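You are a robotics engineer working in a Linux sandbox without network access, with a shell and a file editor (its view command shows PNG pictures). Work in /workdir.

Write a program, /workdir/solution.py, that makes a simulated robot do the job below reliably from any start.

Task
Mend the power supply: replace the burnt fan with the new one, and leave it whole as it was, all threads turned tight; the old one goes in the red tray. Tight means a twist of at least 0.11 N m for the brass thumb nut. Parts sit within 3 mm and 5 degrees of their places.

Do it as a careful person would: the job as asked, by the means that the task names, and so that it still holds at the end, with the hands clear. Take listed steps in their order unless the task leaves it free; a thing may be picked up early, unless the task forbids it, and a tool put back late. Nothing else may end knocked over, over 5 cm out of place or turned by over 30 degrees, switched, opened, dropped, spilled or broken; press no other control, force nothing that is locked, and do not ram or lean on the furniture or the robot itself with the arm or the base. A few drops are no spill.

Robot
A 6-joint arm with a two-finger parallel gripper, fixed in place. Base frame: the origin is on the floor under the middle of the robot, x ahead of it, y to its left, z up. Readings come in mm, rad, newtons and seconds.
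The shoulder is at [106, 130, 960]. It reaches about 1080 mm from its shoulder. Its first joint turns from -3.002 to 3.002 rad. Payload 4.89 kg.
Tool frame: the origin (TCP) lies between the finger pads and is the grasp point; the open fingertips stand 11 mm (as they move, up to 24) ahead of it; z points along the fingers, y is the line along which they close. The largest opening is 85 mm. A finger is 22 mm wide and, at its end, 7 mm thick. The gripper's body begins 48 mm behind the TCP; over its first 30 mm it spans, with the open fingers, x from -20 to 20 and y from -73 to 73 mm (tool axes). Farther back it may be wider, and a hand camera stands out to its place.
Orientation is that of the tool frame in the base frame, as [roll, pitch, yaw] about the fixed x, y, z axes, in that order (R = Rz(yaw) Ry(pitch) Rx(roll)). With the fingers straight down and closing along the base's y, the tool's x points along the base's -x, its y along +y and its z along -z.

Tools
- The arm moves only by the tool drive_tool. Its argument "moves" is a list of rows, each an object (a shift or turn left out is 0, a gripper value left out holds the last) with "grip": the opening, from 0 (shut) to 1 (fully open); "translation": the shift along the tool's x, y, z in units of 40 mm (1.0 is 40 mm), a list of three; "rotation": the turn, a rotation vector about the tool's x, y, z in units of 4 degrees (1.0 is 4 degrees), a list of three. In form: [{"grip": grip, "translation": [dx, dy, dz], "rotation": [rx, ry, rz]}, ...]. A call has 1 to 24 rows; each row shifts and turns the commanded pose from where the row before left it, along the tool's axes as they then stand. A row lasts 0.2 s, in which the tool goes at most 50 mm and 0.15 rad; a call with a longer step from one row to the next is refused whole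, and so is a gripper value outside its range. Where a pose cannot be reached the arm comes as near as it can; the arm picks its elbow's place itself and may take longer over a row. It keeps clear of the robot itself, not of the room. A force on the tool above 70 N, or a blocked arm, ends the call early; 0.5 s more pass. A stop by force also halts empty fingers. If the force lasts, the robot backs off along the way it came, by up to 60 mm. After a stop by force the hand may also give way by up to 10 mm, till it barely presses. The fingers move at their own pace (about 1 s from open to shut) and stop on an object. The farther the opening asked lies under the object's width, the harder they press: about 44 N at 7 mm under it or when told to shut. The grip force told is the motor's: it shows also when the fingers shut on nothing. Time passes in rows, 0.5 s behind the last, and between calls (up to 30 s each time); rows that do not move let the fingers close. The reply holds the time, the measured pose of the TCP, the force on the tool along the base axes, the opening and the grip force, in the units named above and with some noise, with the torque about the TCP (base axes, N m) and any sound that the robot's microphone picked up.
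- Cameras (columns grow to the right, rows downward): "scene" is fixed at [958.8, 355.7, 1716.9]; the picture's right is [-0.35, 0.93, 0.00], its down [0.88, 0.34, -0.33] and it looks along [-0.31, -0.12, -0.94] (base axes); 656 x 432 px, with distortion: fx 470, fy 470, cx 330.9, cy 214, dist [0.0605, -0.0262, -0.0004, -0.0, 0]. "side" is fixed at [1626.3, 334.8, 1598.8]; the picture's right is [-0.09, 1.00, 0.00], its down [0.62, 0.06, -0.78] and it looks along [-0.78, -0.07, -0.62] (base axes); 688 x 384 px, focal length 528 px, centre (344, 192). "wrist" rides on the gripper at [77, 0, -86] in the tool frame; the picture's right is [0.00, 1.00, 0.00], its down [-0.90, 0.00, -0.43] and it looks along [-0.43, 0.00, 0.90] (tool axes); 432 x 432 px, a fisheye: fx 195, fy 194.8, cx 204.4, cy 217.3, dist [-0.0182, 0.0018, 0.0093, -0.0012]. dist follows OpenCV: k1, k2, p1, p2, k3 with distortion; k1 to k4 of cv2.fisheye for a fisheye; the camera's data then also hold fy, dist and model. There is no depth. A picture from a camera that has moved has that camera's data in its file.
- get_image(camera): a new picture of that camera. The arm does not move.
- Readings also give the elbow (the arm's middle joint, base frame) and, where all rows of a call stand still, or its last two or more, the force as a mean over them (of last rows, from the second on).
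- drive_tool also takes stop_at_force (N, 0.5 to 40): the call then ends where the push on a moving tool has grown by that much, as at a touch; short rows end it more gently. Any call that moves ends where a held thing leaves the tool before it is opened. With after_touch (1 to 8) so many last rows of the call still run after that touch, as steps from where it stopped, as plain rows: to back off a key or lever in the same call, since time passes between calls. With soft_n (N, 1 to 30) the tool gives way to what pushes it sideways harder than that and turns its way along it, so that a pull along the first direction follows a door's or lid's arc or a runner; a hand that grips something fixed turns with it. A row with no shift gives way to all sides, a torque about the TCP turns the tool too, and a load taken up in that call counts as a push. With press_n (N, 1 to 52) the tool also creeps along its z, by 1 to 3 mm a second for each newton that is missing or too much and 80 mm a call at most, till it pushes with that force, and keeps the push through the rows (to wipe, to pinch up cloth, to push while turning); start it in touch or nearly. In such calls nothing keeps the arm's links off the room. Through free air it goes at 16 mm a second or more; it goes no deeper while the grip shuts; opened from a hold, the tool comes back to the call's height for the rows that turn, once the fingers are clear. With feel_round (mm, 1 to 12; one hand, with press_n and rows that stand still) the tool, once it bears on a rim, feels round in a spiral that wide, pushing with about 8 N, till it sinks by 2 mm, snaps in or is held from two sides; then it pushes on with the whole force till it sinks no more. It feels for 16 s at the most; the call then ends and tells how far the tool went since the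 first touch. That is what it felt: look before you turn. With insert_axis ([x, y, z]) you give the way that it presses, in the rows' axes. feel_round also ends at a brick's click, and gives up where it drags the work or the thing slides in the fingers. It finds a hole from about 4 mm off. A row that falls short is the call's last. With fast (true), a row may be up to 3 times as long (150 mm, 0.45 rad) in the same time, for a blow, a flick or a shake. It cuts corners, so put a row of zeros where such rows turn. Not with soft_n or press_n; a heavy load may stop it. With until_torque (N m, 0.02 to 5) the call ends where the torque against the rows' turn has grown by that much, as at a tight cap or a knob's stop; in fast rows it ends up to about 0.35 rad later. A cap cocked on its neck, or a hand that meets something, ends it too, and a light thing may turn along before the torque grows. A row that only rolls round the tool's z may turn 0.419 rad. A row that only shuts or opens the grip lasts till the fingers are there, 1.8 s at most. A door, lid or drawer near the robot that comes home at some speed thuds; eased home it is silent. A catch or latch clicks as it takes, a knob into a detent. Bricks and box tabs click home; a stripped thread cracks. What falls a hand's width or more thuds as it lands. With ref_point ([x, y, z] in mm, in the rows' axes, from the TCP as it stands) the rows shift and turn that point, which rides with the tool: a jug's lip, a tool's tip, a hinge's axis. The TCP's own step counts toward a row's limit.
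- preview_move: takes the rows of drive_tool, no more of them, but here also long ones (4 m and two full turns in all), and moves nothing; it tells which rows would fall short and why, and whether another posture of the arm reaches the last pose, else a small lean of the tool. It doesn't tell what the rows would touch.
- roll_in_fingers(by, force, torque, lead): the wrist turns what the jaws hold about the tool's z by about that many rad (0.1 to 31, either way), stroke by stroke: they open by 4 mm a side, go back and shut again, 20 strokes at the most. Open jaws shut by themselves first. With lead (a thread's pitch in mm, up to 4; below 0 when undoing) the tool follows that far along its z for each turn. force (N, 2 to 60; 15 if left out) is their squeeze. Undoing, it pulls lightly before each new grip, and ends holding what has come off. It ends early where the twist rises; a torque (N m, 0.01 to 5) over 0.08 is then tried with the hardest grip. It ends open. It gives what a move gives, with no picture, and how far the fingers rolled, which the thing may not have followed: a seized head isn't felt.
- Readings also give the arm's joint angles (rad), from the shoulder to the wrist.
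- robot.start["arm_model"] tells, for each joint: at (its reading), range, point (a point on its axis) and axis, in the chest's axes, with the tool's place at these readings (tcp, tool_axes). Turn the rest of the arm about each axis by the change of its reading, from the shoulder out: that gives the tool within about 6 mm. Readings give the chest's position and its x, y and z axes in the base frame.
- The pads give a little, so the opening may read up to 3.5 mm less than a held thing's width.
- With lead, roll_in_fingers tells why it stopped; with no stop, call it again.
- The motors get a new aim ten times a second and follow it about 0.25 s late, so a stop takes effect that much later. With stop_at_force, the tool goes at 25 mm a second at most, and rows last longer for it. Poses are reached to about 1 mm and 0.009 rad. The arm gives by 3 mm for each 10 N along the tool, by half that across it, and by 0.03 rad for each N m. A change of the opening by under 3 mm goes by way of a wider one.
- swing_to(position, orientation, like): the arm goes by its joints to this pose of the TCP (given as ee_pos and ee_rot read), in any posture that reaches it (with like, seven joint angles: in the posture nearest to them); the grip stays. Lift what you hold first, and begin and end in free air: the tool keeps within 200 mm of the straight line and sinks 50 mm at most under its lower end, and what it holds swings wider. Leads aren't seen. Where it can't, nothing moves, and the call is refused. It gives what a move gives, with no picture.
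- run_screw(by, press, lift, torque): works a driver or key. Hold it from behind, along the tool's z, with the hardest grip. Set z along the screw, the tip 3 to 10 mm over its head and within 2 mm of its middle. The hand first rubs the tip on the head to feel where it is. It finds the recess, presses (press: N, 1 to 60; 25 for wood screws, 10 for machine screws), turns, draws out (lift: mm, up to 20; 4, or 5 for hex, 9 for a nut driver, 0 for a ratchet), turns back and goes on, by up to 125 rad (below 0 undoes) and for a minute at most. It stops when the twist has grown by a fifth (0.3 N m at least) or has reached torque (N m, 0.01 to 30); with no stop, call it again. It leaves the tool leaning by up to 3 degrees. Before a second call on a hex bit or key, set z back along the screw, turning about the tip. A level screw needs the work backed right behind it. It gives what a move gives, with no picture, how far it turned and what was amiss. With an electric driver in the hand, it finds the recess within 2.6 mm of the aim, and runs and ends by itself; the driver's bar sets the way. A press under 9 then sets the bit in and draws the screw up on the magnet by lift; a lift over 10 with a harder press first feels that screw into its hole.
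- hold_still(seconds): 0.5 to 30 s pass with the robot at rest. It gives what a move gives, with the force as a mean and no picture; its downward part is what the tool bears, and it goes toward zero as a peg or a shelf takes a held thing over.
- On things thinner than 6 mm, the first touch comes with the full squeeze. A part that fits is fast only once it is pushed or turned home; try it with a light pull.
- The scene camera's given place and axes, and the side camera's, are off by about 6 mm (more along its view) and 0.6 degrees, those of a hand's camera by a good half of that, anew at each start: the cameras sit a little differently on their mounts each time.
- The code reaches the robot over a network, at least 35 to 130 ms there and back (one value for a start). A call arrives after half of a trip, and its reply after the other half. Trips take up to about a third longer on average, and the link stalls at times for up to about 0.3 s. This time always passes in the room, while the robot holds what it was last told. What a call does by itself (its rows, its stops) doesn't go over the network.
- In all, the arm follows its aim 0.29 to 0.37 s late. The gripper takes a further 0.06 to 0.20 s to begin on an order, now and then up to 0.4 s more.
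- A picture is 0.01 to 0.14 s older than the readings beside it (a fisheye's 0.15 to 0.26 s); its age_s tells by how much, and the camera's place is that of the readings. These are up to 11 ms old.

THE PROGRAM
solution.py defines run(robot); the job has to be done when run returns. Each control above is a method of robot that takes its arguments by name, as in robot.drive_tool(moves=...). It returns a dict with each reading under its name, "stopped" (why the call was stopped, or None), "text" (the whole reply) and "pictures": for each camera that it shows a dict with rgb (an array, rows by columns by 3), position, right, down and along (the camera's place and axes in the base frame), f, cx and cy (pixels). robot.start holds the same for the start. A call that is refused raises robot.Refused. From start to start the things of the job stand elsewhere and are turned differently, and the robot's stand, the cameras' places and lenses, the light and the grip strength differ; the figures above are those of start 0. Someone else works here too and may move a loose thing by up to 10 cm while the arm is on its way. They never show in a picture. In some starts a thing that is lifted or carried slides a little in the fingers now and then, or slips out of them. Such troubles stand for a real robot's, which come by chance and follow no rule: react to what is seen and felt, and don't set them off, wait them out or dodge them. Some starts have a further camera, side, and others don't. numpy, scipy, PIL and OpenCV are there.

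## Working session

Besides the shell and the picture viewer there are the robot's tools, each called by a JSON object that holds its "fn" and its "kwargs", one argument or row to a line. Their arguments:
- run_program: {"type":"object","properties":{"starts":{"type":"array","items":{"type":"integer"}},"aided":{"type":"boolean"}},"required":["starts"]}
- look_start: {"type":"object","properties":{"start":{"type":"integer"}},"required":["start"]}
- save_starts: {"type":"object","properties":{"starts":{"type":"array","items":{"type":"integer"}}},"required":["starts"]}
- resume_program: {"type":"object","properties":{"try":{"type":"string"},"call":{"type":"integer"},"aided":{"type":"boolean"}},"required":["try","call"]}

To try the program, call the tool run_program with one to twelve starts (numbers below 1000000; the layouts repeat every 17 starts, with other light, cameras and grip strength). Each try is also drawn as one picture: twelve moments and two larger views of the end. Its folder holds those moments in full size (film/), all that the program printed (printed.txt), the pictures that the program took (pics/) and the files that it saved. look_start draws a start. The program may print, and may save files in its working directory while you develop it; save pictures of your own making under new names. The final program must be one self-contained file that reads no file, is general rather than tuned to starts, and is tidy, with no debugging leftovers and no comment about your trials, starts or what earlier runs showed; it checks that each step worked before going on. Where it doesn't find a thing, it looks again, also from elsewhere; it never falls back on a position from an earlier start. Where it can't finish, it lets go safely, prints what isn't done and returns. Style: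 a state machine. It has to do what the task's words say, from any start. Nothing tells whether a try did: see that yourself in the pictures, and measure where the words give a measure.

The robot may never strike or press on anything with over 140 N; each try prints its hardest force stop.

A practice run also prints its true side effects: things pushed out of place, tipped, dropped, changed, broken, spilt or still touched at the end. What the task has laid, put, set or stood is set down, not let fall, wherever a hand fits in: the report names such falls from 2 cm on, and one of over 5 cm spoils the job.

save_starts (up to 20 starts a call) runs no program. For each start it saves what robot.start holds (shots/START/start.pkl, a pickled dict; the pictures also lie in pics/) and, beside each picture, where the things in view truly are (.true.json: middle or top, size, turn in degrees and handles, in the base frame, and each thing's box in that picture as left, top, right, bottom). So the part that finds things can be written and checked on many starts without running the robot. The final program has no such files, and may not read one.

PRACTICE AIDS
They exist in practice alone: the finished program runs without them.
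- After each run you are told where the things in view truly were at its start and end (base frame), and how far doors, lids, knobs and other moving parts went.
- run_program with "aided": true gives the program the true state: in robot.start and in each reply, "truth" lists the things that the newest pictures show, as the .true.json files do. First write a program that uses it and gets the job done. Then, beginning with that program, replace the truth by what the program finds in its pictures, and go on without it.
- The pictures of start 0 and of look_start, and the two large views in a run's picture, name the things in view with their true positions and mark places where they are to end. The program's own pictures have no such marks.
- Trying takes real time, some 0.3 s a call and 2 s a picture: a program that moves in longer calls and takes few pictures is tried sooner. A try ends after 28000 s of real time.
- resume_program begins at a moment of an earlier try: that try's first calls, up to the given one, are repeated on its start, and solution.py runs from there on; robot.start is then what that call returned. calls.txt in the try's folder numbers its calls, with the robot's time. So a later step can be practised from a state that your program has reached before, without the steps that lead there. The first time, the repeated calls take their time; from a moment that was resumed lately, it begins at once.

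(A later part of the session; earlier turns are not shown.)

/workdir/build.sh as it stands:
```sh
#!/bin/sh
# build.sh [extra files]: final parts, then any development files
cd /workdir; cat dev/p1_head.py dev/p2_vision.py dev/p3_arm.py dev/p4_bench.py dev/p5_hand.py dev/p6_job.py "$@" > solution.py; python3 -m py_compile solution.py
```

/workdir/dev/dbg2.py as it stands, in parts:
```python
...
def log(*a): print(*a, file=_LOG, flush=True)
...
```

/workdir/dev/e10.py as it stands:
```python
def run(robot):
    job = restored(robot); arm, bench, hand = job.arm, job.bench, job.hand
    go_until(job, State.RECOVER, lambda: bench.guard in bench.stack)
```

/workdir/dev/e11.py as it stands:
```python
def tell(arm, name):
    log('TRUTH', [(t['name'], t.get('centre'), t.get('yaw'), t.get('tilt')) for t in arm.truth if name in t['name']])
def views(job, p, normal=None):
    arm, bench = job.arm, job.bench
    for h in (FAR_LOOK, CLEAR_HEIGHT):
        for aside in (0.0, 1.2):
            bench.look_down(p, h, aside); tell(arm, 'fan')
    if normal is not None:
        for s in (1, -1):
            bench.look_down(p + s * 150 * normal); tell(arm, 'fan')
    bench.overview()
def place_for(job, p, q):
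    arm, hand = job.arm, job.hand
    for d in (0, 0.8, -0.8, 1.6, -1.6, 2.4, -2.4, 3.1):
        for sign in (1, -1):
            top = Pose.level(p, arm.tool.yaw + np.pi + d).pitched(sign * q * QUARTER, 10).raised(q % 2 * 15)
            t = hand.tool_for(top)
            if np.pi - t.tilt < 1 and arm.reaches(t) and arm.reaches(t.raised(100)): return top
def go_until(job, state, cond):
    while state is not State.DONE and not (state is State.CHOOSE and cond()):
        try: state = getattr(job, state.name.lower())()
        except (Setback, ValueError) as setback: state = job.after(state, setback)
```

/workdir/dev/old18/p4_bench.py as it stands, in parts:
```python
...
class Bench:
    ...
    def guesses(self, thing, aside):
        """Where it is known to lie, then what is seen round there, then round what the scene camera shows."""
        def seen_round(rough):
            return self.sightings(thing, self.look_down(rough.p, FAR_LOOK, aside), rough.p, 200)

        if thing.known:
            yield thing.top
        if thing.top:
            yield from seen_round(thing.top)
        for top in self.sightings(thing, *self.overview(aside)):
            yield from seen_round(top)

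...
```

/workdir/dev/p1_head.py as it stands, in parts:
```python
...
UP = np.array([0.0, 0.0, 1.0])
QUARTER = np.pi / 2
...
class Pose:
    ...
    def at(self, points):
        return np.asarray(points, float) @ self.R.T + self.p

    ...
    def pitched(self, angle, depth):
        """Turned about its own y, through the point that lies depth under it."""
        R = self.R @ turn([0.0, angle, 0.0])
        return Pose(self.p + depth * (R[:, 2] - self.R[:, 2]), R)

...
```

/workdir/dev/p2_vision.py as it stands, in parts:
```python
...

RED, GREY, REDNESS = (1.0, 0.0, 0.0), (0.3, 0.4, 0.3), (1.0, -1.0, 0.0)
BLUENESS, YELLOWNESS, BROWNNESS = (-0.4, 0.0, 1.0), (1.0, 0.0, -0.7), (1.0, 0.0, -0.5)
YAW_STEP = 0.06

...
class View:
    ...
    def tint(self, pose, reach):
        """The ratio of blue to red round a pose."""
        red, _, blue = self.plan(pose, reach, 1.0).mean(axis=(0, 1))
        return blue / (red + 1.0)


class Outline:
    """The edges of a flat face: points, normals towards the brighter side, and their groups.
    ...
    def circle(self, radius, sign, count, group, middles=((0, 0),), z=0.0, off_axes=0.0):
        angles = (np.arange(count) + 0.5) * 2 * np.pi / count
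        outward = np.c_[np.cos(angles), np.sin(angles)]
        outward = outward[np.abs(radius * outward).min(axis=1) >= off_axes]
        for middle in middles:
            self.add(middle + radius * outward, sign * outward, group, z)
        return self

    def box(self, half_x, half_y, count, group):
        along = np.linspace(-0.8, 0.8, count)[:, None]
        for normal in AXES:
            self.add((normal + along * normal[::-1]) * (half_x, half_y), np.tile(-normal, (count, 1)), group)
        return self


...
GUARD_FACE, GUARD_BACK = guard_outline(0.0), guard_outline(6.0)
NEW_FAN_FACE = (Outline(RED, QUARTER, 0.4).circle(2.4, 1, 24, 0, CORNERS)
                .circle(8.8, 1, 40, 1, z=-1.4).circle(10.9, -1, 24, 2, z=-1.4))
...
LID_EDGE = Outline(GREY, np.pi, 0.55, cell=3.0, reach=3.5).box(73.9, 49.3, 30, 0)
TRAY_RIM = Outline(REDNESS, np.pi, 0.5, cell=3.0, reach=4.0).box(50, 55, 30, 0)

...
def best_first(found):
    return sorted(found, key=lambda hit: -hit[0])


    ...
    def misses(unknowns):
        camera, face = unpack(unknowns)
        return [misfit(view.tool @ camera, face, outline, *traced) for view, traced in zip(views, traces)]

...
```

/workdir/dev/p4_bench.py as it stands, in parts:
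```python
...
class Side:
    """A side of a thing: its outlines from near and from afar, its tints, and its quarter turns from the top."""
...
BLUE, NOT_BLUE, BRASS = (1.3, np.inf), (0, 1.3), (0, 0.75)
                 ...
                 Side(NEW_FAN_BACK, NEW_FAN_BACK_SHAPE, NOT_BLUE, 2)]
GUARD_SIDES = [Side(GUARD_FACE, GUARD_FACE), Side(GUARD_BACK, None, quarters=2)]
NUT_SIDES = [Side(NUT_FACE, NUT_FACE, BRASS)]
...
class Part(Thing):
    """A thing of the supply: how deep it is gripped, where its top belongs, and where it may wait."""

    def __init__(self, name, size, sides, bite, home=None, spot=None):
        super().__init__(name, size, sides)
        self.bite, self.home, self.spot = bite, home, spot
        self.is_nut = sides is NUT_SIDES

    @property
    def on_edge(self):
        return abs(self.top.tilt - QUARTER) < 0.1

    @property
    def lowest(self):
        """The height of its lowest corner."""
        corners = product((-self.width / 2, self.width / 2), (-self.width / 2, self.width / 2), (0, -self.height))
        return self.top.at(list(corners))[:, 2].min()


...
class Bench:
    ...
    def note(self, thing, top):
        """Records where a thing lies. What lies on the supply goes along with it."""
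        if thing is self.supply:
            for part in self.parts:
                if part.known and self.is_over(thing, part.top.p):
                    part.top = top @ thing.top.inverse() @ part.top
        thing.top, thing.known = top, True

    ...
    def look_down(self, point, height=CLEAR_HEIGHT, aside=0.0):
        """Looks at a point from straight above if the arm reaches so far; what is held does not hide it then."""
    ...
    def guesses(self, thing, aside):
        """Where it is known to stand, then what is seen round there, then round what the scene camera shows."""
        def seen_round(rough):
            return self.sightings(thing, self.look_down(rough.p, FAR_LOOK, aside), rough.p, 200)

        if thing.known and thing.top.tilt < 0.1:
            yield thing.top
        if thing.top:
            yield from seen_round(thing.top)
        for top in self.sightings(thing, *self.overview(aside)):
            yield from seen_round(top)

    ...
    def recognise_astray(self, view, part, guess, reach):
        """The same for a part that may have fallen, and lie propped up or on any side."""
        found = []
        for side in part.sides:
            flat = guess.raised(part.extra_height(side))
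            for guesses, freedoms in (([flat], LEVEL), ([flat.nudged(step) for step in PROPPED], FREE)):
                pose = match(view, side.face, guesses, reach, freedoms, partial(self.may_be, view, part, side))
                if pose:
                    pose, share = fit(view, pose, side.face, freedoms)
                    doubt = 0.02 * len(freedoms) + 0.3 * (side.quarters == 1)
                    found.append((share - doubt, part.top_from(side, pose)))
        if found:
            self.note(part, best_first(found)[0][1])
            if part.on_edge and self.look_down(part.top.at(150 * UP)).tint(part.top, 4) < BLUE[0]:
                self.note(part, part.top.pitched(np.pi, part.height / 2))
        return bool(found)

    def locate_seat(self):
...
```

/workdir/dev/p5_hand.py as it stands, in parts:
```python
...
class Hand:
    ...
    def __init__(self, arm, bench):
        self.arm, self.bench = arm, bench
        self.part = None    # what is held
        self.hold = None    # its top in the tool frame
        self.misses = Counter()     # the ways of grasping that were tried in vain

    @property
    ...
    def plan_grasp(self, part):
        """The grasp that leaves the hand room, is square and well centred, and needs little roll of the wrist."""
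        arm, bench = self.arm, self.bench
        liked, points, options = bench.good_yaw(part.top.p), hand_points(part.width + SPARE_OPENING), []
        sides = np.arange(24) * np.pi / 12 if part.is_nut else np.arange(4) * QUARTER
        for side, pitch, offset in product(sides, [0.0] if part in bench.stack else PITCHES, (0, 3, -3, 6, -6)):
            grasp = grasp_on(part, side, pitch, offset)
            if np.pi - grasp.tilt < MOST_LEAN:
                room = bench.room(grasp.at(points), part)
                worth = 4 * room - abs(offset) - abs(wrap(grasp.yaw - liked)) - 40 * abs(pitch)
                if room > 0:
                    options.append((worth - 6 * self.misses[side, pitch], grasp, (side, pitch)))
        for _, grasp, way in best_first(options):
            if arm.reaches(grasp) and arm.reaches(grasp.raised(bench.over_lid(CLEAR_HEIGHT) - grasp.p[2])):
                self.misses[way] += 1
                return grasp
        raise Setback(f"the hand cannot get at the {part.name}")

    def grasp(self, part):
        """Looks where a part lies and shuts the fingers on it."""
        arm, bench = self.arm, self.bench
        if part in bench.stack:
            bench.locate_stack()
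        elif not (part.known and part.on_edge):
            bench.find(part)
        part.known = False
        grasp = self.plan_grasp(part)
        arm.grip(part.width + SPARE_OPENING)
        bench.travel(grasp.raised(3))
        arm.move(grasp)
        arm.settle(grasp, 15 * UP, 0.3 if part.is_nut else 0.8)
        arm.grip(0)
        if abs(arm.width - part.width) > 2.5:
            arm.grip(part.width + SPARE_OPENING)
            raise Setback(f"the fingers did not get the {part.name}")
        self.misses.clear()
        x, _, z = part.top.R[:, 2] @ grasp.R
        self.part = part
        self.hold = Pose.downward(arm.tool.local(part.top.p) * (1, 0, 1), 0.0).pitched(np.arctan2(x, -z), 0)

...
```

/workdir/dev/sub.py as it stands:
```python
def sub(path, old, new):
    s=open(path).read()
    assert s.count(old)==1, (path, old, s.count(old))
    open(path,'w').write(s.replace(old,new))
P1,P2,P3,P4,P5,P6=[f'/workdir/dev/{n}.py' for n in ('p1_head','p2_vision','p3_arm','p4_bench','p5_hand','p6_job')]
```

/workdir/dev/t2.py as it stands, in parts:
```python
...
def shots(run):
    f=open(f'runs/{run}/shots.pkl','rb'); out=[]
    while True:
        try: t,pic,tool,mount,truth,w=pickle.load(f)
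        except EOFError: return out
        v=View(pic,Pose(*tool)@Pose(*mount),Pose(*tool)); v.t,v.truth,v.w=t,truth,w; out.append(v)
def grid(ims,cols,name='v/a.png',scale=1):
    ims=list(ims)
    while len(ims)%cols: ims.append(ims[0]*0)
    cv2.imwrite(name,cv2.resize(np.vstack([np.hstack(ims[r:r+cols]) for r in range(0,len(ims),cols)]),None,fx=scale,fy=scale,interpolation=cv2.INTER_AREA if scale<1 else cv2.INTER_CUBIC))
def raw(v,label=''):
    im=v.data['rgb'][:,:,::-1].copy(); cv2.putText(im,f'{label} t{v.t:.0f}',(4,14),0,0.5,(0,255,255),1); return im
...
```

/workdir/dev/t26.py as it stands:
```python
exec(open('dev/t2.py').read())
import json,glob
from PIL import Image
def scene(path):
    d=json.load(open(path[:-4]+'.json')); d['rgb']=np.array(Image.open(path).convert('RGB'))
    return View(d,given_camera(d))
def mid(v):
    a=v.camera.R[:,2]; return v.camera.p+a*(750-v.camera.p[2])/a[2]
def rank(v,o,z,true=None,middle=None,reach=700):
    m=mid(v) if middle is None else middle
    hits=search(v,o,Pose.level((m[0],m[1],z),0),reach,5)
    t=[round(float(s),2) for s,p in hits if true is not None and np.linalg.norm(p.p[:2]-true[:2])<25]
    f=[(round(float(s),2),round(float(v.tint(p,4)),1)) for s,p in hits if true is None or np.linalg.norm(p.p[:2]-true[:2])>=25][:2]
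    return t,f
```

```bash
cd /workdir; cat > dev/lg.sh <<'EOF'
#!/bin/sh
# lg.sh RUN FROM TO : compact log
sed -E "s/# shot ([0-9]+) .*\('$4[^']*', (\[[^]]*\]), ([-0-9.]+), ([0-9]+)\).*/# shot \1 \2 \3 \4/" /workdir/runs/$1/log.txt | grep -v "    search" | sed -n "$2,$3p" | sed -E 's/Tz [-0-9.]+ //; s/stop_at_force/saf/; s/the force on the tool changed by as much as was asked/FORCE/' | cut -c1-190
EOF
sh dev/lg.sh 024_start32 1 95 blue
```

```text
STATE recover fan guard 679.6
  . 680.6 drive 1 {} [682.9, 583.6, 876.9] [3.14, 0.0, 3.035] F [-0.1, -1.1, -0.3] w 26.7 0.1 j7 0.702  
STATE choose fan guard 680.6
STATE fit fan guard 680.6
  . 681.6 drive 1 {} [685.4, 585.9, 878.2] [3.14, 0.0, 3.035] F [0.9, 0.2, -0.5] w 26.7 0.1 j7 0.702  
  . 682.5 drive 1 {} [685.3, 586.0, 878.1] [3.14, 0.0, 3.035] F [0.7, 0.0, -0.3] w 26.7 0.1 j7 0.703  
  # shot 0 [812.0, 607.0, 761.0] 44.0 166
    fit NEW_FAN_FACE [0, 1, 5] [614.12 592.82 817.66] -6.1 tilt 0.0 share 0.91 tool [71.5  -0.89 60.44]
    match NEW_FAN_FACE 40 [(0.77, [614.0, 593.0, 818.0]), (0.39, [575.0, 582.0, 818.0])] OK tint 2.74
  . 684.9 drive 7 {} [683.7, 583.7, 947.2] [3.141, -0.004, -2.386] F [0.4, -0.2, -0.6] w 26.7 0.0 j7 -0.161  
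  . 685.8 drive 1 {} [683.4, 583.5, 946.9] [3.141, -0.005, -2.386] F [0.2, 0.0, -0.3] w 26.7 0.1 j7 -0.161  
  # shot 1 [812.0, 607.0, 761.0] 44.0 166
  . 693.4 drive 24 {} [97.6, 572.3, 1078.5] [-3.14, 0.002, -3.112] F [0.3, 0.3, 0.2] w 26.7 0.0 j7 1.241  
  . 694.3 drive 1 {} [73.7, 572.6, 1084.2] [-3.14, 0.002, -3.139] F [-0.1, -0.5, 1.0] w 26.7 0.0 j7 1.309  
  . 713.9 drive 24 {} [648.6, 597.9, 978.1] [3.101, 0.269, -2.625] F [0.1, 0.5, -0.2] w 26.7 0.0 j7 0.108  
  . 716.0 drive 7 {} [816.7, 606.7, 948.1] [3.14, 0.351, -2.468] F [0.4, 0.5, 0.4] w 26.7 0.1 j7 -0.14  
  . 717.0 drive 1 {} [816.6, 607.0, 948.2] [3.139, 0.353, -2.47] F [0.1, 0.1, 0.6] w 26.7 0.1 j7 -0.14  
  # shot 2 [812.0, 607.0, 761.0] 44.0 166
  . 721.0 drive 1 {} [813.8, 606.3, 947.0] [3.139, 0.353, -2.461] F [0.4, -0.6, 0.6] w 26.7 0.0 j7 -0.148  
  . 725.5 drive 14 {'saf': 8.0} [813.5, 607.0, 877.5] [-3.137, 0.244, -2.458] F [0.0, 0.6, 0.5] w 26.7 0.0 j7 -0.148  
  . 726.5 drive 1 {} [813.5, 607.0, 877.5] [-3.137, 0.246, -2.458] F [0.0, 0.1, -0.6] w 26.7 0.1 j7 -0.148  
  # shot 3 [812.0, 607.0, 761.0] 44.0 166
    fit GUARD_FACE [0, 1, 5] [812.26 607.17 757.66] 134.2 tilt 0.0 share 0.44 tool [ 30.01   1.45 116.02]
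    match GUARD_FACE 30 [(0.45, [813.0, 608.0, 758.0]), (-1.0, [856.0, 608.0, 758.0])] OK tint 2.82
    fit GUARD_FACE [0, 1, 5] [812.25 607.15 757.66] 134.0 tilt 0.0 share 0.43 tool [ 30.03   1.44 116.01]
    fit GUARD_FACE [0, 1, 2, 3, 4, 5] [810.13 605.32 764.14] 133.5 tilt 35.2 share 0.64 tool [ 31.17   1.33 109.05]
    match GUARD_FACE 30 [(0.84, [811.0, 606.0, 763.0]), (0.83, [813.0, 608.0, 758.0])] OK tint 2.78
    fit GUARD_FACE [0, 1, 2, 3, 4, 5] [809.57 604.81 765.35] 133.6 tilt 37.5 share 0.64 tool [ 31.61   1.28 107.69]
    fit GUARD_BACK [0, 1, 5] [812.59 607.25 757.66] 133.5 tilt 0.0 share 0.34 tool [ 29.72   1.31 116.09]
    match GUARD_BACK 30 [(0.45, [813.0, 608.0, 758.0]), (-1.0, [856.0, 608.0, 758.0])] OK tint 2.82
    fit GUARD_BACK [0, 1, 5] [812.48 607.25 757.66] 133.8 tilt 0.0 share 0.32 tool [ 29.79   1.37 116.07]
    fit GUARD_BACK [0, 1, 2, 3, 4, 5] [810.75 606.35 764.98] 133.1 tilt 14.3 share 0.84 tool [ 29.87   1.74 108.5 ]
    match GUARD_BACK 30 [(0.84, [811.0, 606.0, 763.0]), (0.83, [813.0, 608.0, 758.0])] OK tint 2.78
    fit GUARD_BACK [0, 1, 2, 3, 4, 5] [810.69 606.28 765.1 ] 133.2 tilt 14.7 share 0.84 tool [ 29.93   1.72 108.37]
  . 734.0 drive 1 {} [813.5, 607.0, 877.5] [-3.137, 0.244, -2.458] F [-0.2, -0.2, 0.2] w 62.1 0.0 j7 -0.148  
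  . 737.6 drive 14 {} [798.9, 611.8, 877.7] [-2.843, -0.562, -0.963] F [-0.3, -0.2, -1.0] w 62.1 0.1 j7 -1.667  
  . 742.2 drive 19 {'saf': 8.0} [800.0, 612.9, 795.5] [-2.838, -0.562, -0.967] F [-2.5, 0.5, 1.1] w 62.1 0.1 j7 -1.665 stopped in row 19: FORCE 
SETBACK fit fan guard 742.2 Setback('something was in the way') ['fit', 'take', 'grasp', 'travel', 'approach']
STATE recover fan guard 742.2
  . 743.2 drive 1 {} [800.1, 612.8, 795.6] [-2.841, -0.562, -0.963] F [-1.7, 0.2, 1.5] w 62.1 0.7 j7 -1.667  
  . 747.3 drive 17 {'saf': 8.0} [800.1, 611.2, 877.1] [-2.843, -0.562, -0.965] F [-0.1, -0.8, -0.4] w 62.1 0.1 j7 -1.667  
STATE choose fan guard 747.3
STATE fit fan guard 747.3
  . 751.9 drive 19 {} [685.9, 585.2, 878.1] [-3.138, -0.002, 3.03] F [0.1, 0.4, -0.1] w 62.1 0.0 j7 0.707  
  . 752.9 drive 1 {} [686.0, 585.2, 878.0] [-3.138, -0.004, 3.03] F [-0.6, -0.3, 0.3] w 62.1 0.0 j7 0.707  
  # shot 4 [812.0, 607.0, 761.0] 44.0 166
    fit NEW_FAN_FACE [0, 1, 5] [613.8  592.82 817.66] -6.1 tilt 0.0 share 0.91 tool [72.36 -0.25 60.63]
    match NEW_FAN_FACE 40 [(0.76, [614.0, 593.0, 818.0]), (0.38, [577.0, 580.0, 818.0])] OK tint 2.74
  . 755.3 drive 7 {} [813.0, 607.5, 949.2] [-3.14, 0.347, -2.463] F [-0.4, -0.2, -0.6] w 62.1 0.0 j7 -0.143  
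  . 756.2 drive 1 {} [813.0, 607.8, 949.5] [-3.14, 0.349, -2.463] F [0.1, 0.0, -0.3] w 62.1 0.1 j7 -0.141  
  # shot 5 [812.0, 607.0, 761.0] 44.0 166
  . 759.1 drive 1 {} [812.4, 607.5, 947.3] [-3.14, 0.349, -2.463] F [0.1, -0.4, -0.1] w 62.1 0.2 j7 -0.141  
  . 762.6 drive 14 {'saf': 8.0} [812.1, 607.7, 876.1] [3.141, 0.251, -2.457] F [0.4, -0.3, -0.1] w 62.1 0.1 j7 -0.148  
  . 763.6 drive 1 {} [812.1, 607.6, 876.3] [3.141, 0.251, -2.457] F [-0.7, 0.2, -0.6] w 62.1 0.1 j7 -0.148  
  # shot 6 [812.0, 607.0, 761.0] 44.0 166
    fit GUARD_FACE [0, 1, 5] [812.24 607.07 757.66] -45.4 tilt 0.0 share 0.43 tool [ 29.68  -0.57 114.86]
    match GUARD_FACE 30 [(0.46, [812.0, 607.0, 758.0]), (-1.0, [770.0, 609.0, 758.0])] OK tint 2.70
    fit GUARD_FACE [0, 1, 5] [812.24 607.08 757.66] -45.8 tilt 0.0 share 0.46 tool [ 29.68  -0.56 114.86]
    fit GUARD_FACE [0, 1, 2, 3, 4, 5] [810.04 604.98 764.29] -45.8 tilt 36.1 share 0.65 tool [ 30.97  -0.79 107.7 ]
    match GUARD_FACE 30 [(0.85, [811.0, 606.0, 763.0]), (0.82, [811.0, 606.0, 763.0])] OK tint 2.67
    fit GUARD_FACE [0, 1, 2, 3, 4, 5] [810.22 605.11 763.82] -46.0 tilt 36.9 share 0.64 tool [ 30.87  -0.8  108.2 ]
    fit GUARD_BACK [0, 1, 5] [812.8  607.17 757.66] -46.3 tilt 0.0 share 0.26 tool [ 29.21  -0.85 114.99]
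    match GUARD_BACK 30 [(0.46, [812.0, 607.0, 758.0]), (-1.0, [770.0, 609.0, 758.0])] NONE tint 2.70
    fit GUARD_BACK [0, 1, 2, 3, 4, 5] [810.65 605.7  765.6 ] -46.3 tilt 14.3 share 0.81 tool [ 29.75  -0.62 106.66]
    match GUARD_BACK 30 [(0.85, [811.0, 606.0, 763.0]), (0.82, [811.0, 606.0, 763.0])] OK tint 2.67
    fit GUARD_BACK [0, 1, 2, 3, 4, 5] [810.51 605.65 765.87] -46.4 tilt 14.3 share 0.8 tool [ 29.82  -0.57 106.35]
  . 770.6 drive 1 {} [812.1, 607.6, 876.3] [3.141, 0.251, -2.457] F [0.1, 0.4, -0.5] w 62.1 0.1 j7 -0.148  
  . 774.2 drive 14 {} [799.8, 610.8, 877.5] [-2.855, -0.55, -0.951] F [-0.3, -0.5, 0.3] w 62.1 0.0 j7 -1.674  
  . 778.8 drive 19 {'saf': 8.0} [799.2, 612.3, 795.5] [-2.84, -0.561, -0.964] F [0.6, 0.0, 0.4] w 62.1 1.1 j7 -1.669 stopped in row 19: FORCE 
SETBACK fit fan guard 778.8 Setback('something was in the way') ['fit', 'take', 'grasp', 'travel', 'approach']
STATE recover fan guard 778.8
  . 779.8 drive 1 {} [799.2, 612.2, 795.8] [-2.85, -0.557, -0.957] F [0.4, 0.2, 0.0] w 62.1 0.1 j7 -1.67  
  . 783.9 drive 17 {'saf': 8.0} [799.4, 612.4, 876.8] [-2.852, -0.557, -0.957] F [0.7, 0.0, 0.2] w 62.1 0.0 j7 -1.67  
STATE choose fan guard 783.9
STATE fit fan guard 783.9
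  . 788.5 drive 19 {} [686.9, 584.0, 877.6] [-3.14, 0.002, 3.037] F [-0.6, 0.2, 0.3] w 62.1 0.1 j7 0.698  
  . 789.5 drive 1 {} [687.0, 584.4, 877.8] [-3.14, 0.002, 3.038] F [-0.4, -0.6, 0.3] w 62.1 0.0 j7 0.696  
  # shot 7 [812.0, 607.0, 761.0] 44.0 166
    fit NEW_FAN_FACE [0, 1, 5] [614.13 592.84 817.66] -6.1 tilt 0.0 share 0.89 tool [73.47  0.95 59.99]
    match NEW_FAN_FACE 40 [(0.77, [614.0, 593.0, 818.0]), (0.41, [575.0, 581.0, 818.0])] OK tint 2.73
  . 791.9 drive 7 {} [811.3, 606.4, 946.7] [3.138, 0.351, -2.464] F [0.5, 0.0, -1.0] w 62.1 0.1 j7 -0.141  
  . 792.8 drive 1 {} [811.3, 606.6, 946.9] [3.138, 0.353, -2.466] F [0.4, 0.3, 0.2] w 62.1 0.0 j7 -0.141  
  # shot 8 [812.0, 607.0, 761.0] 44.0 166
  . 795.6 drive 1 {} [813.0, 607.3, 947.6] [-3.136, 0.349, -2.463] F [0.5, -0.4, 0.1] w 62.1 0.1 j7 -0.141  
  . 799.2 drive 14 {'saf': 8.0} [812.4, 608.1, 878.1] [3.138, 0.249, -2.466] F [0.2, 0.6, 0.2] w 62.1 0.0 j7 -0.141  
  . 800.1 drive 1 {} [812.4, 608.1, 878.2] [3.138, 0.248, -2.466] F [-0.1, -0.7, -0.1] w 62.1 0.2 j7 -0.141  
  # shot 9 [812.0, 607.0, 761.0] 44.0 166
    fit GUARD_FACE [0, 1, 5] [812.53 607.21 757.66] 134.0 tilt 0.0 share 0.44 tool [ 30.02  -1.19 116.74]
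    match GUARD_FACE 30 [(0.48, [813.0, 607.0, 758.0]), (-1.0, [855.0, 606.0, 758.0])] OK tint 2.58
    fit GUARD_FACE [0, 1, 5] [812.51 607.13 757.66] 134.0 tilt 0.0 share 0.43 tool [ 30.09  -1.25 116.72]
    fit GUARD_FACE [0, 1, 2, 3, 4, 5] [810.08 605.12 764.84] 134.0 tilt 22.7 share 0.65 tool [ 31.39  -1.26 108.99]
    match GUARD_FACE 30 [(0.84, [811.0, 606.0, 763.0]), (0.84, [811.0, 606.0, 762.0])] OK tint 2.52
    fit GUARD_FACE [0, 1, 2, 3, 4, 5] [810.27 605.22 764.21] 134.2 tilt 31.3 share 0.63 tool [ 31.34  -1.31 109.65]
    fit GUARD_BACK [0, 1, 5] [812.88 607.26 757.66] 133.5 tilt 0.0 share 0.35 tool [ 29.74  -1.37 116.81]
    match GUARD_BACK 30 [(0.48, [813.0, 607.0, 758.0]), (-1.0, [855.0, 606.0, 758.0])] OK tint 2.58
```

```bash
cd /workdir; sh dev/lg.sh 024_start32 96 175 blue | grep -v "fit GUARD\|match GUARD"; grep "search GUARD" runs/024_start32/log.txt | sed -n '1,4p;16,30p' | cut -c1-150;  cat > /tmp/a.py <<'EOF'
exec(open('dev/t2.py').read())
S=shots('024_start32'); print(len(S))
grid([raw(S[k],f'#{k}') for k in (1,3,10,11,13,14,15,16)],4,scale=1)
EOF
python3 /tmp/a.py
```

```text
  . 807.7 drive 1 {} [812.4, 608.1, 878.2] [3.138, 0.25, -2.466] F [0.3, 0.3, 0.0] w 62.1 0.1 j7 -0.141  
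  . 813.3 drive 24 {} [800.2, 595.4, 877.3] [3.053, -0.787, 0.821] F [-0.2, 0.0, -0.3] w 62.1 0.1 j7 2.915  
  . 818.2 drive 20 {'saf': 8.0} [799.8, 597.7, 781.7] [3.052, -0.785, 0.822] F [-0.7, 0.0, 0.8] w 62.1 0.0 j7 2.916  
  . 819.1 drive 1 {} [800.2, 596.9, 778.5] [3.063, -0.791, 0.806] F [0.6, -0.7, 0.0] w 62.1 0.1 j7 2.927  
  . 820.1 drive 1 {} [799.3, 596.5, 777.5] [3.054, -0.787, 0.818] F [0.8, -1.2, -0.5] w 62.1 0.0 j7 2.918  
  . 822.8 drive 1 {} [799.2, 596.5, 777.4] [3.056, -0.787, 0.817] F [-0.1, 0.0, 0.1] w 49.8 45.8 j7 2.918  
  . 827.7 drive 21 {'saf': 8.0} [798.7, 596.9, 878.9] [3.056, -0.787, 0.817] F [-0.8, 0.2, 0.0] w 49.8 46.2 j7 2.92  
  . 828.7 drive 1 {} [798.7, 596.9, 878.8] [3.056, -0.787, 0.817] F [-0.1, -0.4, 0.0] w 49.8 46.3 j7 2.92  
  # shot 10 [811.0, 607.0, 863.0] 44.0 166
STATE regrip fan guard 828.7
  . 833.4 drive 19 {} [544.0, 601.0, 878.8] [3.138, -0.522, 3.035] F [0.1, 0.4, 0.4] w 49.8 46.2 j7 0.649  
  . 834.3 drive 1 {} [543.9, 600.9, 878.5] [3.14, -0.523, 3.034] F [-0.2, 0.0, -0.8] w 49.8 45.8 j7 0.649  
  # shot 11 [533.0, 602.0, 859.0] 174.0 178
  . 837.2 drive 10 {'saf': 8.0} [541.4, 598.5, 827.5] [3.14, -0.523, 3.034] F [0.1, 0.5, -0.2] w 49.8 45.2 j7 0.649  
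  . 839.7 drive 18 {'saf': 3.0} [541.8, 599.5, 822.6] [3.14, -0.523, 3.034] F [-0.5, 0.3, 0.8] w 49.8 45.9 j7 0.649 stopped in row 10: FORCE 
  . 841.0 drive 1 {} [541.8, 599.5, 822.6] [3.14, -0.523, 3.034] F [0.2, -0.1, 1.2] w 59.7 0.0 j7 0.649  
  . 844.2 drive 12 {'saf': 8.0} [541.8, 598.4, 877.2] [3.14, -0.523, 3.034] F [-0.6, 0.8, -0.4] w 59.7 0.0 j7 0.649  
STATE choose fan guard 844.2
STATE fit fan guard 844.2
  . 846.2 drive 6 {} [685.6, 585.4, 879.1] [-3.142, -0.002, 3.039] F [-0.4, -0.2, 0.4] w 59.7 0.0 j7 0.698  
  . 847.2 drive 1 {} [685.4, 585.5, 879.0] [-3.142, 0.0, 3.039] F [-0.7, 0.6, -0.1] w 59.7 0.1 j7 0.698  
  # shot 12 [531.0, 601.0, 802.0] 174.0 180
    fit NEW_FAN_FACE [0, 1, 5] [614.03 592.62 817.66] -5.9 tilt 0.0 share 0.89 tool [71.72 -0.25 61.34]
    match NEW_FAN_FACE 40 [(0.79, [614.0, 593.0, 818.0]), (0.38, [577.0, 581.0, 818.0])] OK tint 2.76
  . 849.1 drive 5 {} [604.3, 594.6, 947.0] [-3.142, 0.0, 3.039] F [-0.8, 0.0, -0.2] w 59.7 0.0 j7 0.766  
  . 850.0 drive 1 {} [604.5, 594.6, 947.0] [-3.142, 0.0, 3.039] F [-0.5, -0.5, 0.1] w 59.7 0.0 j7 0.766  
  # shot 13 [531.0, 601.0, 802.0] 174.0 180
  . 857.0 drive 22 {} [75.8, 571.6, 1084.1] [-3.138, 0.001, 3.14] F [0.6, 0.7, 0.9] w 59.7 0.1 j7 1.309  
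  . 876.1 drive 18 {} [494.1, 663.9, 948.2] [3.138, 0.0, -1.037] F [0.0, 0.4, 0.8] w 59.7 0.1 j7 -1.283  
  . 877.1 drive 1 {} [494.0, 663.8, 948.4] [3.14, 0.0, -1.039] F [-0.4, 0.1, 0.1] w 59.7 0.1 j7 -1.281  
  # shot 14 [531.0, 601.0, 802.0] 174.0 180
  . 884.6 drive 24 {} [-82.4, 565.2, 1070.5] [3.14, 0.0, -2.546] F [-0.5, -0.3, -0.3] w 59.7 0.0 j7 0.991  
  . 886.0 drive 3 {} [-154.1, 551.6, 1085.2] [3.14, 0.004, -2.733] F [-0.6, 0.0, -0.1] w 59.7 0.0 j7 1.306  
  . 906.1 drive 24 {} [430.9, 573.5, 975.4] [-3.141, -0.007, 3.007] F [-0.3, -0.4, -0.7] w 59.7 0.0 j7 0.93  
  . 908.3 drive 7 {} [599.7, 579.5, 943.5] [-3.136, -0.009, 2.842] F [-0.2, 0.5, -0.5] w 59.7 0.0 j7 0.949  
  . 909.3 drive 1 {} [599.5, 579.6, 943.6] [-3.138, -0.007, 2.842] F [-0.3, 0.1, 0.4] w 59.7 0.0 j7 0.949  
  # shot 15 [531.0, 601.0, 802.0] 174.0 180
  . 914.6 drive 14 {} [292.7, 496.6, 1084.5] [3.14, 0.005, 2.744] F [-0.1, -0.9, 0.5] w 59.7 0.1 j7 1.286  
SETBACK fit fan guard 914.6 Setback('the fan guard was not found') ['fit', 'take', 'grasp', 'find']
STATE recover fan guard 914.6
  . 929.7 drive 1 {} [292.9, 496.6, 1084.5] [3.141, 0.004, 2.744] F [-0.3, -0.2, 0.0] w 59.7 0.2 j7 1.285  
STATE choose fan guard 929.7
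STATE fit fan guard 929.7
  . 934.1 drive 18 {} [684.5, 584.4, 949.2] [-3.14, -0.004, 3.039] F [0.0, 0.1, -0.5] w 59.7 0.0 j7 0.698  
  . 937.9 drive 15 {'saf': 8.0} [687.5, 587.4, 876.4] [3.14, 0.005, 3.039] F [0.9, -0.1, 0.4] w 59.7 0.0 j7 0.7  
  . 938.9 drive 1 {} [687.4, 587.4, 876.5] [3.14, 0.005, 3.039] F [-0.6, 0.7, -0.4] w 59.7 0.1 j7 0.7  
  # shot 16 [531.0, 601.0, 802.0] 174.0 180
    fit NEW_FAN_FACE [0, 1, 5] [613.99 592.77 817.66] -6.0 tilt 0.0 share 0.9 tool [73.87 -2.27 58.46]
    match NEW_FAN_FACE 40 [(0.76, [614.0, 593.0, 818.0]), (0.4, [577.0, 581.0, 818.0])] OK tint 2.70
  . 940.8 drive 5 {} [604.5, 592.9, 948.2] [3.14, 0.005, 3.039] F [-0.2, 0.3, 0.3] w 59.7 0.0 j7 0.764  
  . 941.7 drive 1 {} [604.6, 592.8, 948.2] [3.14, 0.005, 3.039] F [0.2, -0.3, 0.5] w 59.7 0.0 j7 0.764  
  # shot 17 [531.0, 601.0, 802.0] 174.0 180
  . 948.7 drive 22 {} [75.8, 573.8, 1087.1] [-3.138, -0.004, 3.138] F [-0.4, -0.1, 0.4] w 59.7 0.1 j7 1.309  
  . 968.0 drive 19 {} [493.0, 663.7, 947.5] [-3.14, -0.002, -1.035] F [0.3, 0.9, -0.3] w 59.7 0.0 j7 -1.283  
  . 968.9 drive 1 {} [493.0, 663.8, 947.4] [-3.138, -0.002, -1.037] F [-0.2, -0.4, 0.1] w 59.7 0.0 j7 -1.281  
  # shot 18 [531.0, 601.0, 802.0] 174.0 180
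  . 976.5 drive 24 {} [-79.8, 564.6, 1071.7] [3.14, 0.003, -2.545] F [0.0, 0.9, 0.5] w 59.7 0.1 j7 0.984  
  . 977.8 drive 3 {} [-152.4, 553.4, 1088.3] [3.138, -0.004, -2.735] F [-0.9, -0.2, -0.6] w 59.7 0.1 j7 1.3  
  . 997.6 drive 24 {} [431.1, 572.4, 979.2] [-3.142, 0.002, 3.007] F [-0.4, 0.0, -0.4] w 59.7 0.0 j7 0.934  
  . 999.7 drive 7 {} [599.8, 578.8, 950.5] [-3.136, 0.002, 2.85] F [0.0, -0.8, 0.6] w 59.7 0.0 j7 0.942  
  . 1000.7 drive 1 {} [599.8, 578.9, 950.5] [-3.138, 0.003, 2.85] F [0.2, 0.9, -0.6] w 59.7 0.1 j7 0.942  
  # shot 19 [531.0, 601.0, 802.0] 174.0 180
  . 1006.2 drive 14 {} [291.6, 497.8, 1081.9] [3.137, 0.003, 2.742] F [0.4, -0.1, 0.2] w 59.7 0.1 j7 1.29  
SETBACK fit fan guard 1006.2 Setback('the fan guard was not found') ['fit', 'take', 'grasp', 'find']
STATE recover fan guard 1006.2
  . 1022.5 drive 1 {} [291.9, 498.0, 1081.9] [3.137, 0.003, 2.742] F [0.2, -0.4, 0.6] w 59.7 0.1 j7 1.29  
STATE choose fan guard 1022.5
STATE fit fan guard 1022.5
  . 1027.0 drive 18 {} [687.7, 584.7, 947.5] [-3.136, -0.007, 3.032] F [-0.1, -0.4, -0.2] w 59.7 0.2 j7 0.703  
  . 1030.5 drive 14 {'saf': 8.0} [685.8, 583.9, 876.7] [3.138, 0.003, 3.037] F [0.4, -0.4, 0.3] w 59.7 0.0 j7 0.698  
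  . 1031.5 drive 1 {} [685.9, 583.9, 876.9] [3.138, 0.003, 3.037] F [-1.0, 0.3, 0.1] w 59.7 0.0 j7 0.698  
  # shot 20 [531.0, 601.0, 802.0] 174.0 180
    fit NEW_FAN_FACE [0, 1, 5] [614.03 592.86 817.66] -5.9 tilt 0.0 share 0.88 tool [72.59  1.2  59.02]
    match NEW_FAN_FACE 40 [(0.78, [614.0, 593.0, 818.0]), (0.41, [576.0, 581.0, 818.0])] OK tint 2.75
  . 1033.4 drive 5 {} [602.4, 594.1, 949.4] [3.138, 0.005, 3.037] F [0.5, -1.2, -0.9] w 59.7 0.1 j7 0.77  
  . 1034.4 drive 1 {} [602.5, 594.0, 949.2] [3.138, 0.003, 3.037] F [-0.4, 0.3, -0.5] w 59.7 0.1 j7 0.768  
    search GUARD_FACE 200 [(0.22, [727.0, 485.0, 758.0]), (0.2, [512.0, 623.0, 758.0]), (0.19, [814.0, 607.0, 758.0]), (0.15, [759.0, 500.0, 758.0])]
    search GUARD_FACE 200 [(0.3, [613.0, 595.0, 806.0]), (0.19, [536.0, 602.0, 806.0]), (0.16, [782.0, 596.0, 806.0]), (0.14, [651.0, 627.0, 806.0])]
    search GUARD_FACE 200 [(0.27, [720.0, 488.0, 782.0]), (0.22, [798.0, 603.0, 782.0]), (0.19, [522.0, 605.0, 782.0]), (0.18, [615.0, 597.0, 782.0])]
    search GUARD_FACE 200 [(0.32, [615.0, 590.0, 826.0]), (0.18, [548.0, 610.0, 826.0]), (0.18, [720.0, 507.0, 826.0]), (0.14, [543.0, 577.0, 826.0])]
    search GUARD_FACE 200 [(0.18, [790.0, 598.0, 826.0]), (0.14, [733.0, 518.0, 826.0]), (0.14, [731.0, 636.0, 826.0]), (0.12, [767.0, 720.0, 826.0])]
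    search GUARD_FACE 200 [(0.57, [813.0, 607.0, 758.0]), (0.16, [783.0, 579.0, 758.0]), (0.16, [723.0, 484.0, 758.0]), (0.14, [866.0, 629.0, 758.0])]
    search GUARD_FACE 200 [(0.28, [796.0, 598.0, 806.0]), (0.14, [841.0, 605.0, 806.0]), (0.14, [732.0, 518.0, 806.0]), (0.13, [742.0, 702.0, 806.0])]
    search GUARD_FACE 200 [(0.53, [806.0, 601.0, 782.0]), (0.15, [722.0, 488.0, 782.0]), (0.15, [833.0, 574.0, 782.0]), (0.13, [780.0, 623.0, 782.0])]
    search GUARD_FACE 200 [(0.17, [789.0, 597.0, 826.0]), (0.14, [768.0, 716.0, 826.0]), (0.14, [733.0, 517.0, 826.0]), (0.13, [730.0, 636.0, 826.0])]
    search GUARD_FACE 200 [(0.23, [530.0, 599.0, 758.0]), (0.18, [584.0, 604.0, 758.0]), (0.16, [547.0, 640.0, 758.0]), (0.15, [546.0, 569.0, 758.0])]
    search GUARD_FACE 200 [(0.3, [531.0, 598.0, 806.0]), (0.27, [618.0, 593.0, 806.0]), (0.18, [570.0, 595.0, 806.0]), (0.15, [534.0, 639.0, 806.0])]
    search GUARD_FACE 200 [(0.23, [524.0, 627.0, 782.0]), (0.19, [526.0, 574.0, 782.0]), (0.17, [634.0, 589.0, 782.0]), (0.17, [581.0, 605.0, 782.0])]
    search GUARD_FACE 200 [(0.34, [610.0, 592.0, 826.0]), (0.18, [527.0, 598.0, 826.0]), (0.18, [564.0, 589.0, 826.0]), (0.14, [568.0, 626.0, 826.0])]
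    search GUARD_FACE 700 [(0.28, [725.0, 487.0, 758.0]), (0.22, [717.0, 1017.0, 758.0]), (0.21, [540.0, 630.0, 758.0]), (0.21, [518.0, 581.0, 758.0])
    search GUARD_FACE 700 [(0.29, [535.0, 602.0, 806.0]), (0.28, [617.0, 596.0, 806.0]), (0.27, [720.0, 491.0, 806.0]), (0.2, [622.0, 993.0, 806.0])]
    search GUARD_FACE 700 [(0.29, [722.0, 489.0, 782.0]), (0.27, [533.0, 602.0, 782.0]), (0.21, [617.0, 597.0, 782.0]), (0.2, [721.0, 999.0, 782.0])]
    search GUARD_FACE 700 [(0.32, [616.0, 596.0, 826.0]), (0.27, [537.0, 602.0, 826.0]), (0.21, [719.0, 494.0, 826.0]), (0.18, [623.0, 984.0, 826.0])]
    search GUARD_FACE 200 [(0.23, [531.0, 601.0, 758.0]), (0.16, [609.0, 600.0, 758.0]), (0.16, [548.0, 570.0, 758.0]), (0.15, [524.0, 636.0, 758.0])]
    search GUARD_FACE 200 [(0.27, [619.0, 593.0, 806.0]), (0.26, [531.0, 603.0, 806.0]), (0.18, [570.0, 597.0, 806.0]), (0.16, [536.0, 640.0, 806.0])]
40
```

View /workdir/v/a.png

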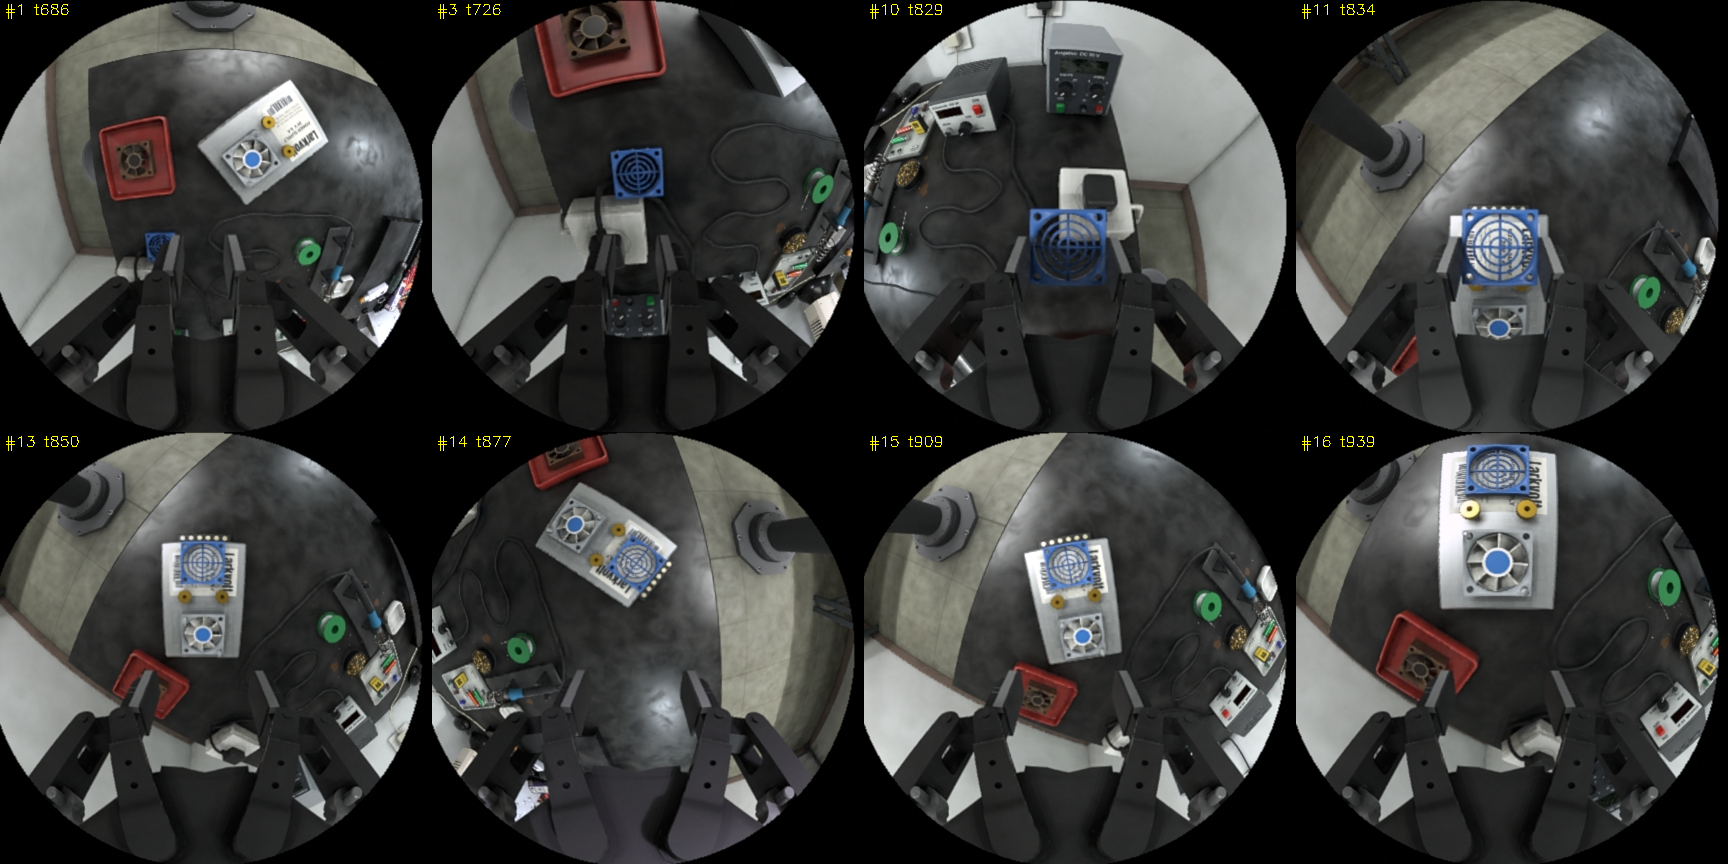

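```bash
cd /workdir; cat > /tmp/a.py <<'EOF'
exec(open('dev/t26.py').read())
C=(-1,0,1)
O=[Outline(C,QUARTER,0.6,cell=2.0).box(25,25,10,0), Outline(C,QUARTER,0.6,cell=2.0).box(25,25,10,0).circle(21,1,16,1,off_axes=6),Outline(C,QUARTER,0.6,cell=3.0).box(25,25,10,0)]
S=shots('024_start32')
for k in (13,14,15): print('lid wrist',[rank(S[k],o,805.7,np.array([531,601]),np.array([531,601]),200) for o in O])
print('hidden',[rank(S[1],o,757.7,np.array([812,607]),np.array([683,583]),200) for o in O])
for f in sorted(glob.glob('runs/024_start32/pics/*scene.png'))[:3]: print('scene',[rank(scene(f),o,z,np.array(t)) for o in O for z,t in [((757.7,[812,607]) if f==sorted(glob.glob('runs/024_start32/pics/*scene.png'))[0] else (805.7,[531,601]))]])
S=shots('019_start32')
for k in (1,2,3): print('table wrist',[rank(S[k],o,757.7,np.array([812,607]),np.array([812,607]),200) for o in O])
for n in range(17):
    v=scene(glob.glob(f'shots/{n}/pics/*scene.png')[0])
    tr=json.load(open(glob.glob(f'shots/{n}/pics/*scene.true.json')[0])); tr=tr if isinstance(tr,list) else tr['things']
    P={t['name']:np.array(t['centre']) for t in tr if 'centre' in t}
    print(n,[rank(v,o,826,P['blue fan guard']) for o in O[::2]])
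EOF
python3 /tmp/a.py
```

```text
lid wrist [([0.9], [(0.6, 1.0), (0.43, 1.4)]), ([0.9], [(0.48, 1.0), (0.34, 1.0)]), ([0.85], [(0.63, 1.0), (0.49, 1.5)])]
lid wrist [([0.93], [(0.42, 1.4), (0.4, 1.0)]), ([0.93], [(0.32, 1.0), (0.3, 1.4)]), ([0.9], [(0.46, 1.4), (0.45, 1.0)])]
lid wrist [([0.91], [(0.54, 0.6), (0.46, 1.4)]), ([0.91], [(0.38, 0.7), (0.38, 1.0)]), ([0.89], [(0.58, 0.6), (0.52, 1.4)])]
hidden [([0.52], [(0.69, 0.8), (0.42, 1.0)]), ([0.48], [(0.58, 0.8), (0.38, 1.0)]), ([0.53], [(0.78, 0.8), (0.43, 1.0)])]
scene [([0.78], [(0.64, 0.7), (0.48, 1.0)]), ([0.75], [(0.46, 0.7), (0.34, 0.9)]), ([0.81], [(0.71, 0.7), (0.56, 1.0)])]
scene [([0.81], [(0.66, 0.7), (0.44, 0.9)]), ([0.82], [(0.53, 0.7), (0.32, 0.8)]), ([0.78], [(0.74, 0.7), (0.51, 0.9)])]
scene [([0.81], [(0.65, 0.7), (0.45, 1.4)]), ([0.82], [(0.52, 0.7), (0.32, 0.8)]), ([0.79], [(0.74, 0.7), (0.52, 1.6)])]
table wrist [([0.66], [(0.47, 0.9), (0.35, 1.0)]), ([0.57], [(0.4, 0.9), (0.3, 1.0)]), ([0.81], [(0.47, 0.9), (0.39, 1.0)])]
table wrist [([0.8], [(0.54, 1.0), (0.44, 0.6)]), ([0.79], [(0.45, 0.9), (0.4, 0.6)]), ([0.89], [(0.61, 0.9), (0.45, 0.6)])]
table wrist [([0.67], [(0.59, 1.0), (0.42, 0.6)]), ([0.67], [(0.45, 0.9), (0.39, 0.6)]), ([0.87], [(0.67, 0.9), (0.47, 0.6)])]
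0 [([0.58], [(0.41, 1.1), (0.4, 0.8)]), ([0.57], [(0.49, 1.1), (0.45, 0.7)])]
1 [([0.57], [(0.47, 1.2), (0.47, 0.8)]), ([0.62], [(0.52, 1.6), (0.52, 1.3)])]
2 [([0.59], [(0.57, 1.5), (0.49, 1.5)]), ([0.6], [(0.63, 1.5), (0.55, 1.4)])]
3 [([0.55, 0.47], [(0.66, 2.9), (0.4, 0.5)]), ([0.6, 0.53], [(0.63, 2.8), (0.44, 1.2)])]
4 [([0.64], [(0.47, 0.4), (0.44, 0.9)]), ([0.6], [(0.53, 0.9), (0.46, 0.8)])]
5 [([0.56], [(0.49, 1.5), (0.45, 0.8)]), ([0.6], [(0.52, 1.5), (0.5, 0.8)])]
6 [([0.56], [(0.45, 1.4), (0.4, 1.0)]), ([0.58], [(0.53, 1.4), (0.43, 1.2)])]
7 [([0.56], [(0.47, 1.7), (0.4, 0.4)]), ([0.55], [(0.55, 1.6), (0.43, 0.9)])]
8 [([0.63], [(0.43, 1.4), (0.41, 1.0)]), ([0.69], [(0.5, 1.4), (0.45, 0.9)])]
9 [([0.54], [(0.54, 1.2), (0.5, 1.4)]), ([], [(0.59, 1.9), (0.57, 1.2)])]
10 [([0.57], [(0.49, 1.5), (0.39, 0.4)]), ([0.59], [(0.54, 1.4), (0.43, 0.8)])]
11 [([0.62], [(0.52, 1.6), (0.48, 1.6)]), ([0.6], [(0.58, 1.6), (0.52, 1.6)])]
12 [([0.61], [(0.45, 0.3), (0.43, 1.2)]), ([0.56], [(0.53, 1.2), (0.5, 0.8)])]
13 [([0.65], [(0.49, 2.7), (0.43, 1.5)]), ([0.61], [(0.52, 1.4), (0.46, 2.6)])]
14 [([0.66], [(0.58, 1.3), (0.55, 0.9)]), ([0.66], [(0.66, 1.3), (0.57, 0.9)])]
15 [([0.57], [(0.47, 1.0), (0.45, 1.5)]), ([0.57], [(0.52, 1.4), (0.51, 1.0)])]
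16 [([0.57], [(0.48, 1.0), (0.45, 1.3)]), ([0.57], [(0.5, 0.8), (0.5, 0.8)])]
```

```bash
cd /workdir; python3 - <<'EOF'
exec(open('/workdir/dev/sub.py').read())
sub(P2,'''NEW_FAN_FACE = (''','''GUARD_SHAPE = Outline(PURE_BLUE, QUARTER, 0.66, cell=3.0).box(25, 25, 10, 0)
NEW_FAN_FACE = (''')
sub(P2,'''RED, GREY, REDNESS = (1.0, 0.0, 0.0), (0.3, 0.4, 0.3), (1.0, -1.0, 0.0)
BLUENESS, YELLOWNESS, BROWNNESS = (-0.4, 0.0, 1.0), (1.0, 0.0, -0.7), (1.0, 0.0, -0.5)
''','''# Mixes of a picture's red, green and blue.
RED, GREY, PURE_RED, PURE_BLUE = (1.0, 0.0, 0.0), (0.3, 0.4, 0.3), (1.0, -1.0, 0.0), (-1.0, 0.0, 1.0)
BLUENESS, YELLOWNESS, BROWNNESS = (-0.4, 0.0, 1.0), (1.0, 0.0, -0.7), (1.0, 0.0, -0.5)
''')
sub(P2,'Outline(REDNESS,','Outline(PURE_RED,')
sub(P4,'Side(GUARD_FACE, GUARD_FACE)','Side(GUARD_FACE, GUARD_SHAPE)')
sub(P4,'''        if thing.known and thing.top.tilt < 0.1:
''','''        if thing.known:
''')
sub(P5,'''        elif not (part.known and part.on_edge):
''','''        elif not (part.known and part.top.tilt > 1):    # the hand itself has just stood it so
''')
sub(P5,'''        self.misses = Counter()     # the ways of grasping that were tried in vain
''','''        self.misses = []    # the hand's axes in the grasps that were tried in vain
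''')
sub(P5,'''                if room > 0:
                    options.append((worth - 6 * self.misses[side, pitch], grasp, (side, pitch)))
        for _, grasp, way in best_first(options):
''','''                for miss in self.misses:
                    _, same_line, same_way = np.diag(miss.T @ grasp.R)
                    worth -= 12 * (abs(same_line) > 0.9) + 6 * (same_way > 0.97)
                if room > 0:
                    options.append((worth, grasp))
        for _, grasp in best_first(options):
''')
sub(P5,'''                self.misses[way] += 1
''','''                self.misses.append(grasp.R)
''')
sub(P5,'''        """The grasp that leaves the hand room, is square and well centred, and needs little roll of the wrist."""
''','''        """The best grasp: roomy, square, centred, with little roll of the wrist, and unlike those that failed."""
''')
sub(P4,'''    @property
    def on_edge(self):
        return abs(self.top.tilt - QUARTER) < 0.1

''','')
sub(P4,'''        if found:
            self.note(part, best_first(found)[0][1])
            if part.on_edge and self.look_down(part.top.at(150 * UP)).tint(part.top, 4) < BLUE[0]:
                self.note(part, part.top.pitched(np.pi, part.height / 2))
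        return bool(found)
''','''        if not found:
            return False
        top = best_first(found)[0][1]
        if abs(top.tilt - QUARTER) < 0.5 and self.look_down(top.at(150 * UP)).tint(top, 4) < BLUE[0]:
            top = top.pitched(np.pi, part.height / 2)   # it stands on edge, with its sticker on the other side
        self.note(part, top)
        return True
''')
EOF
./build.sh dev/dbg2.py dev/res.py dev/e11.py dev/e10.py
```

```text
(no output)
```

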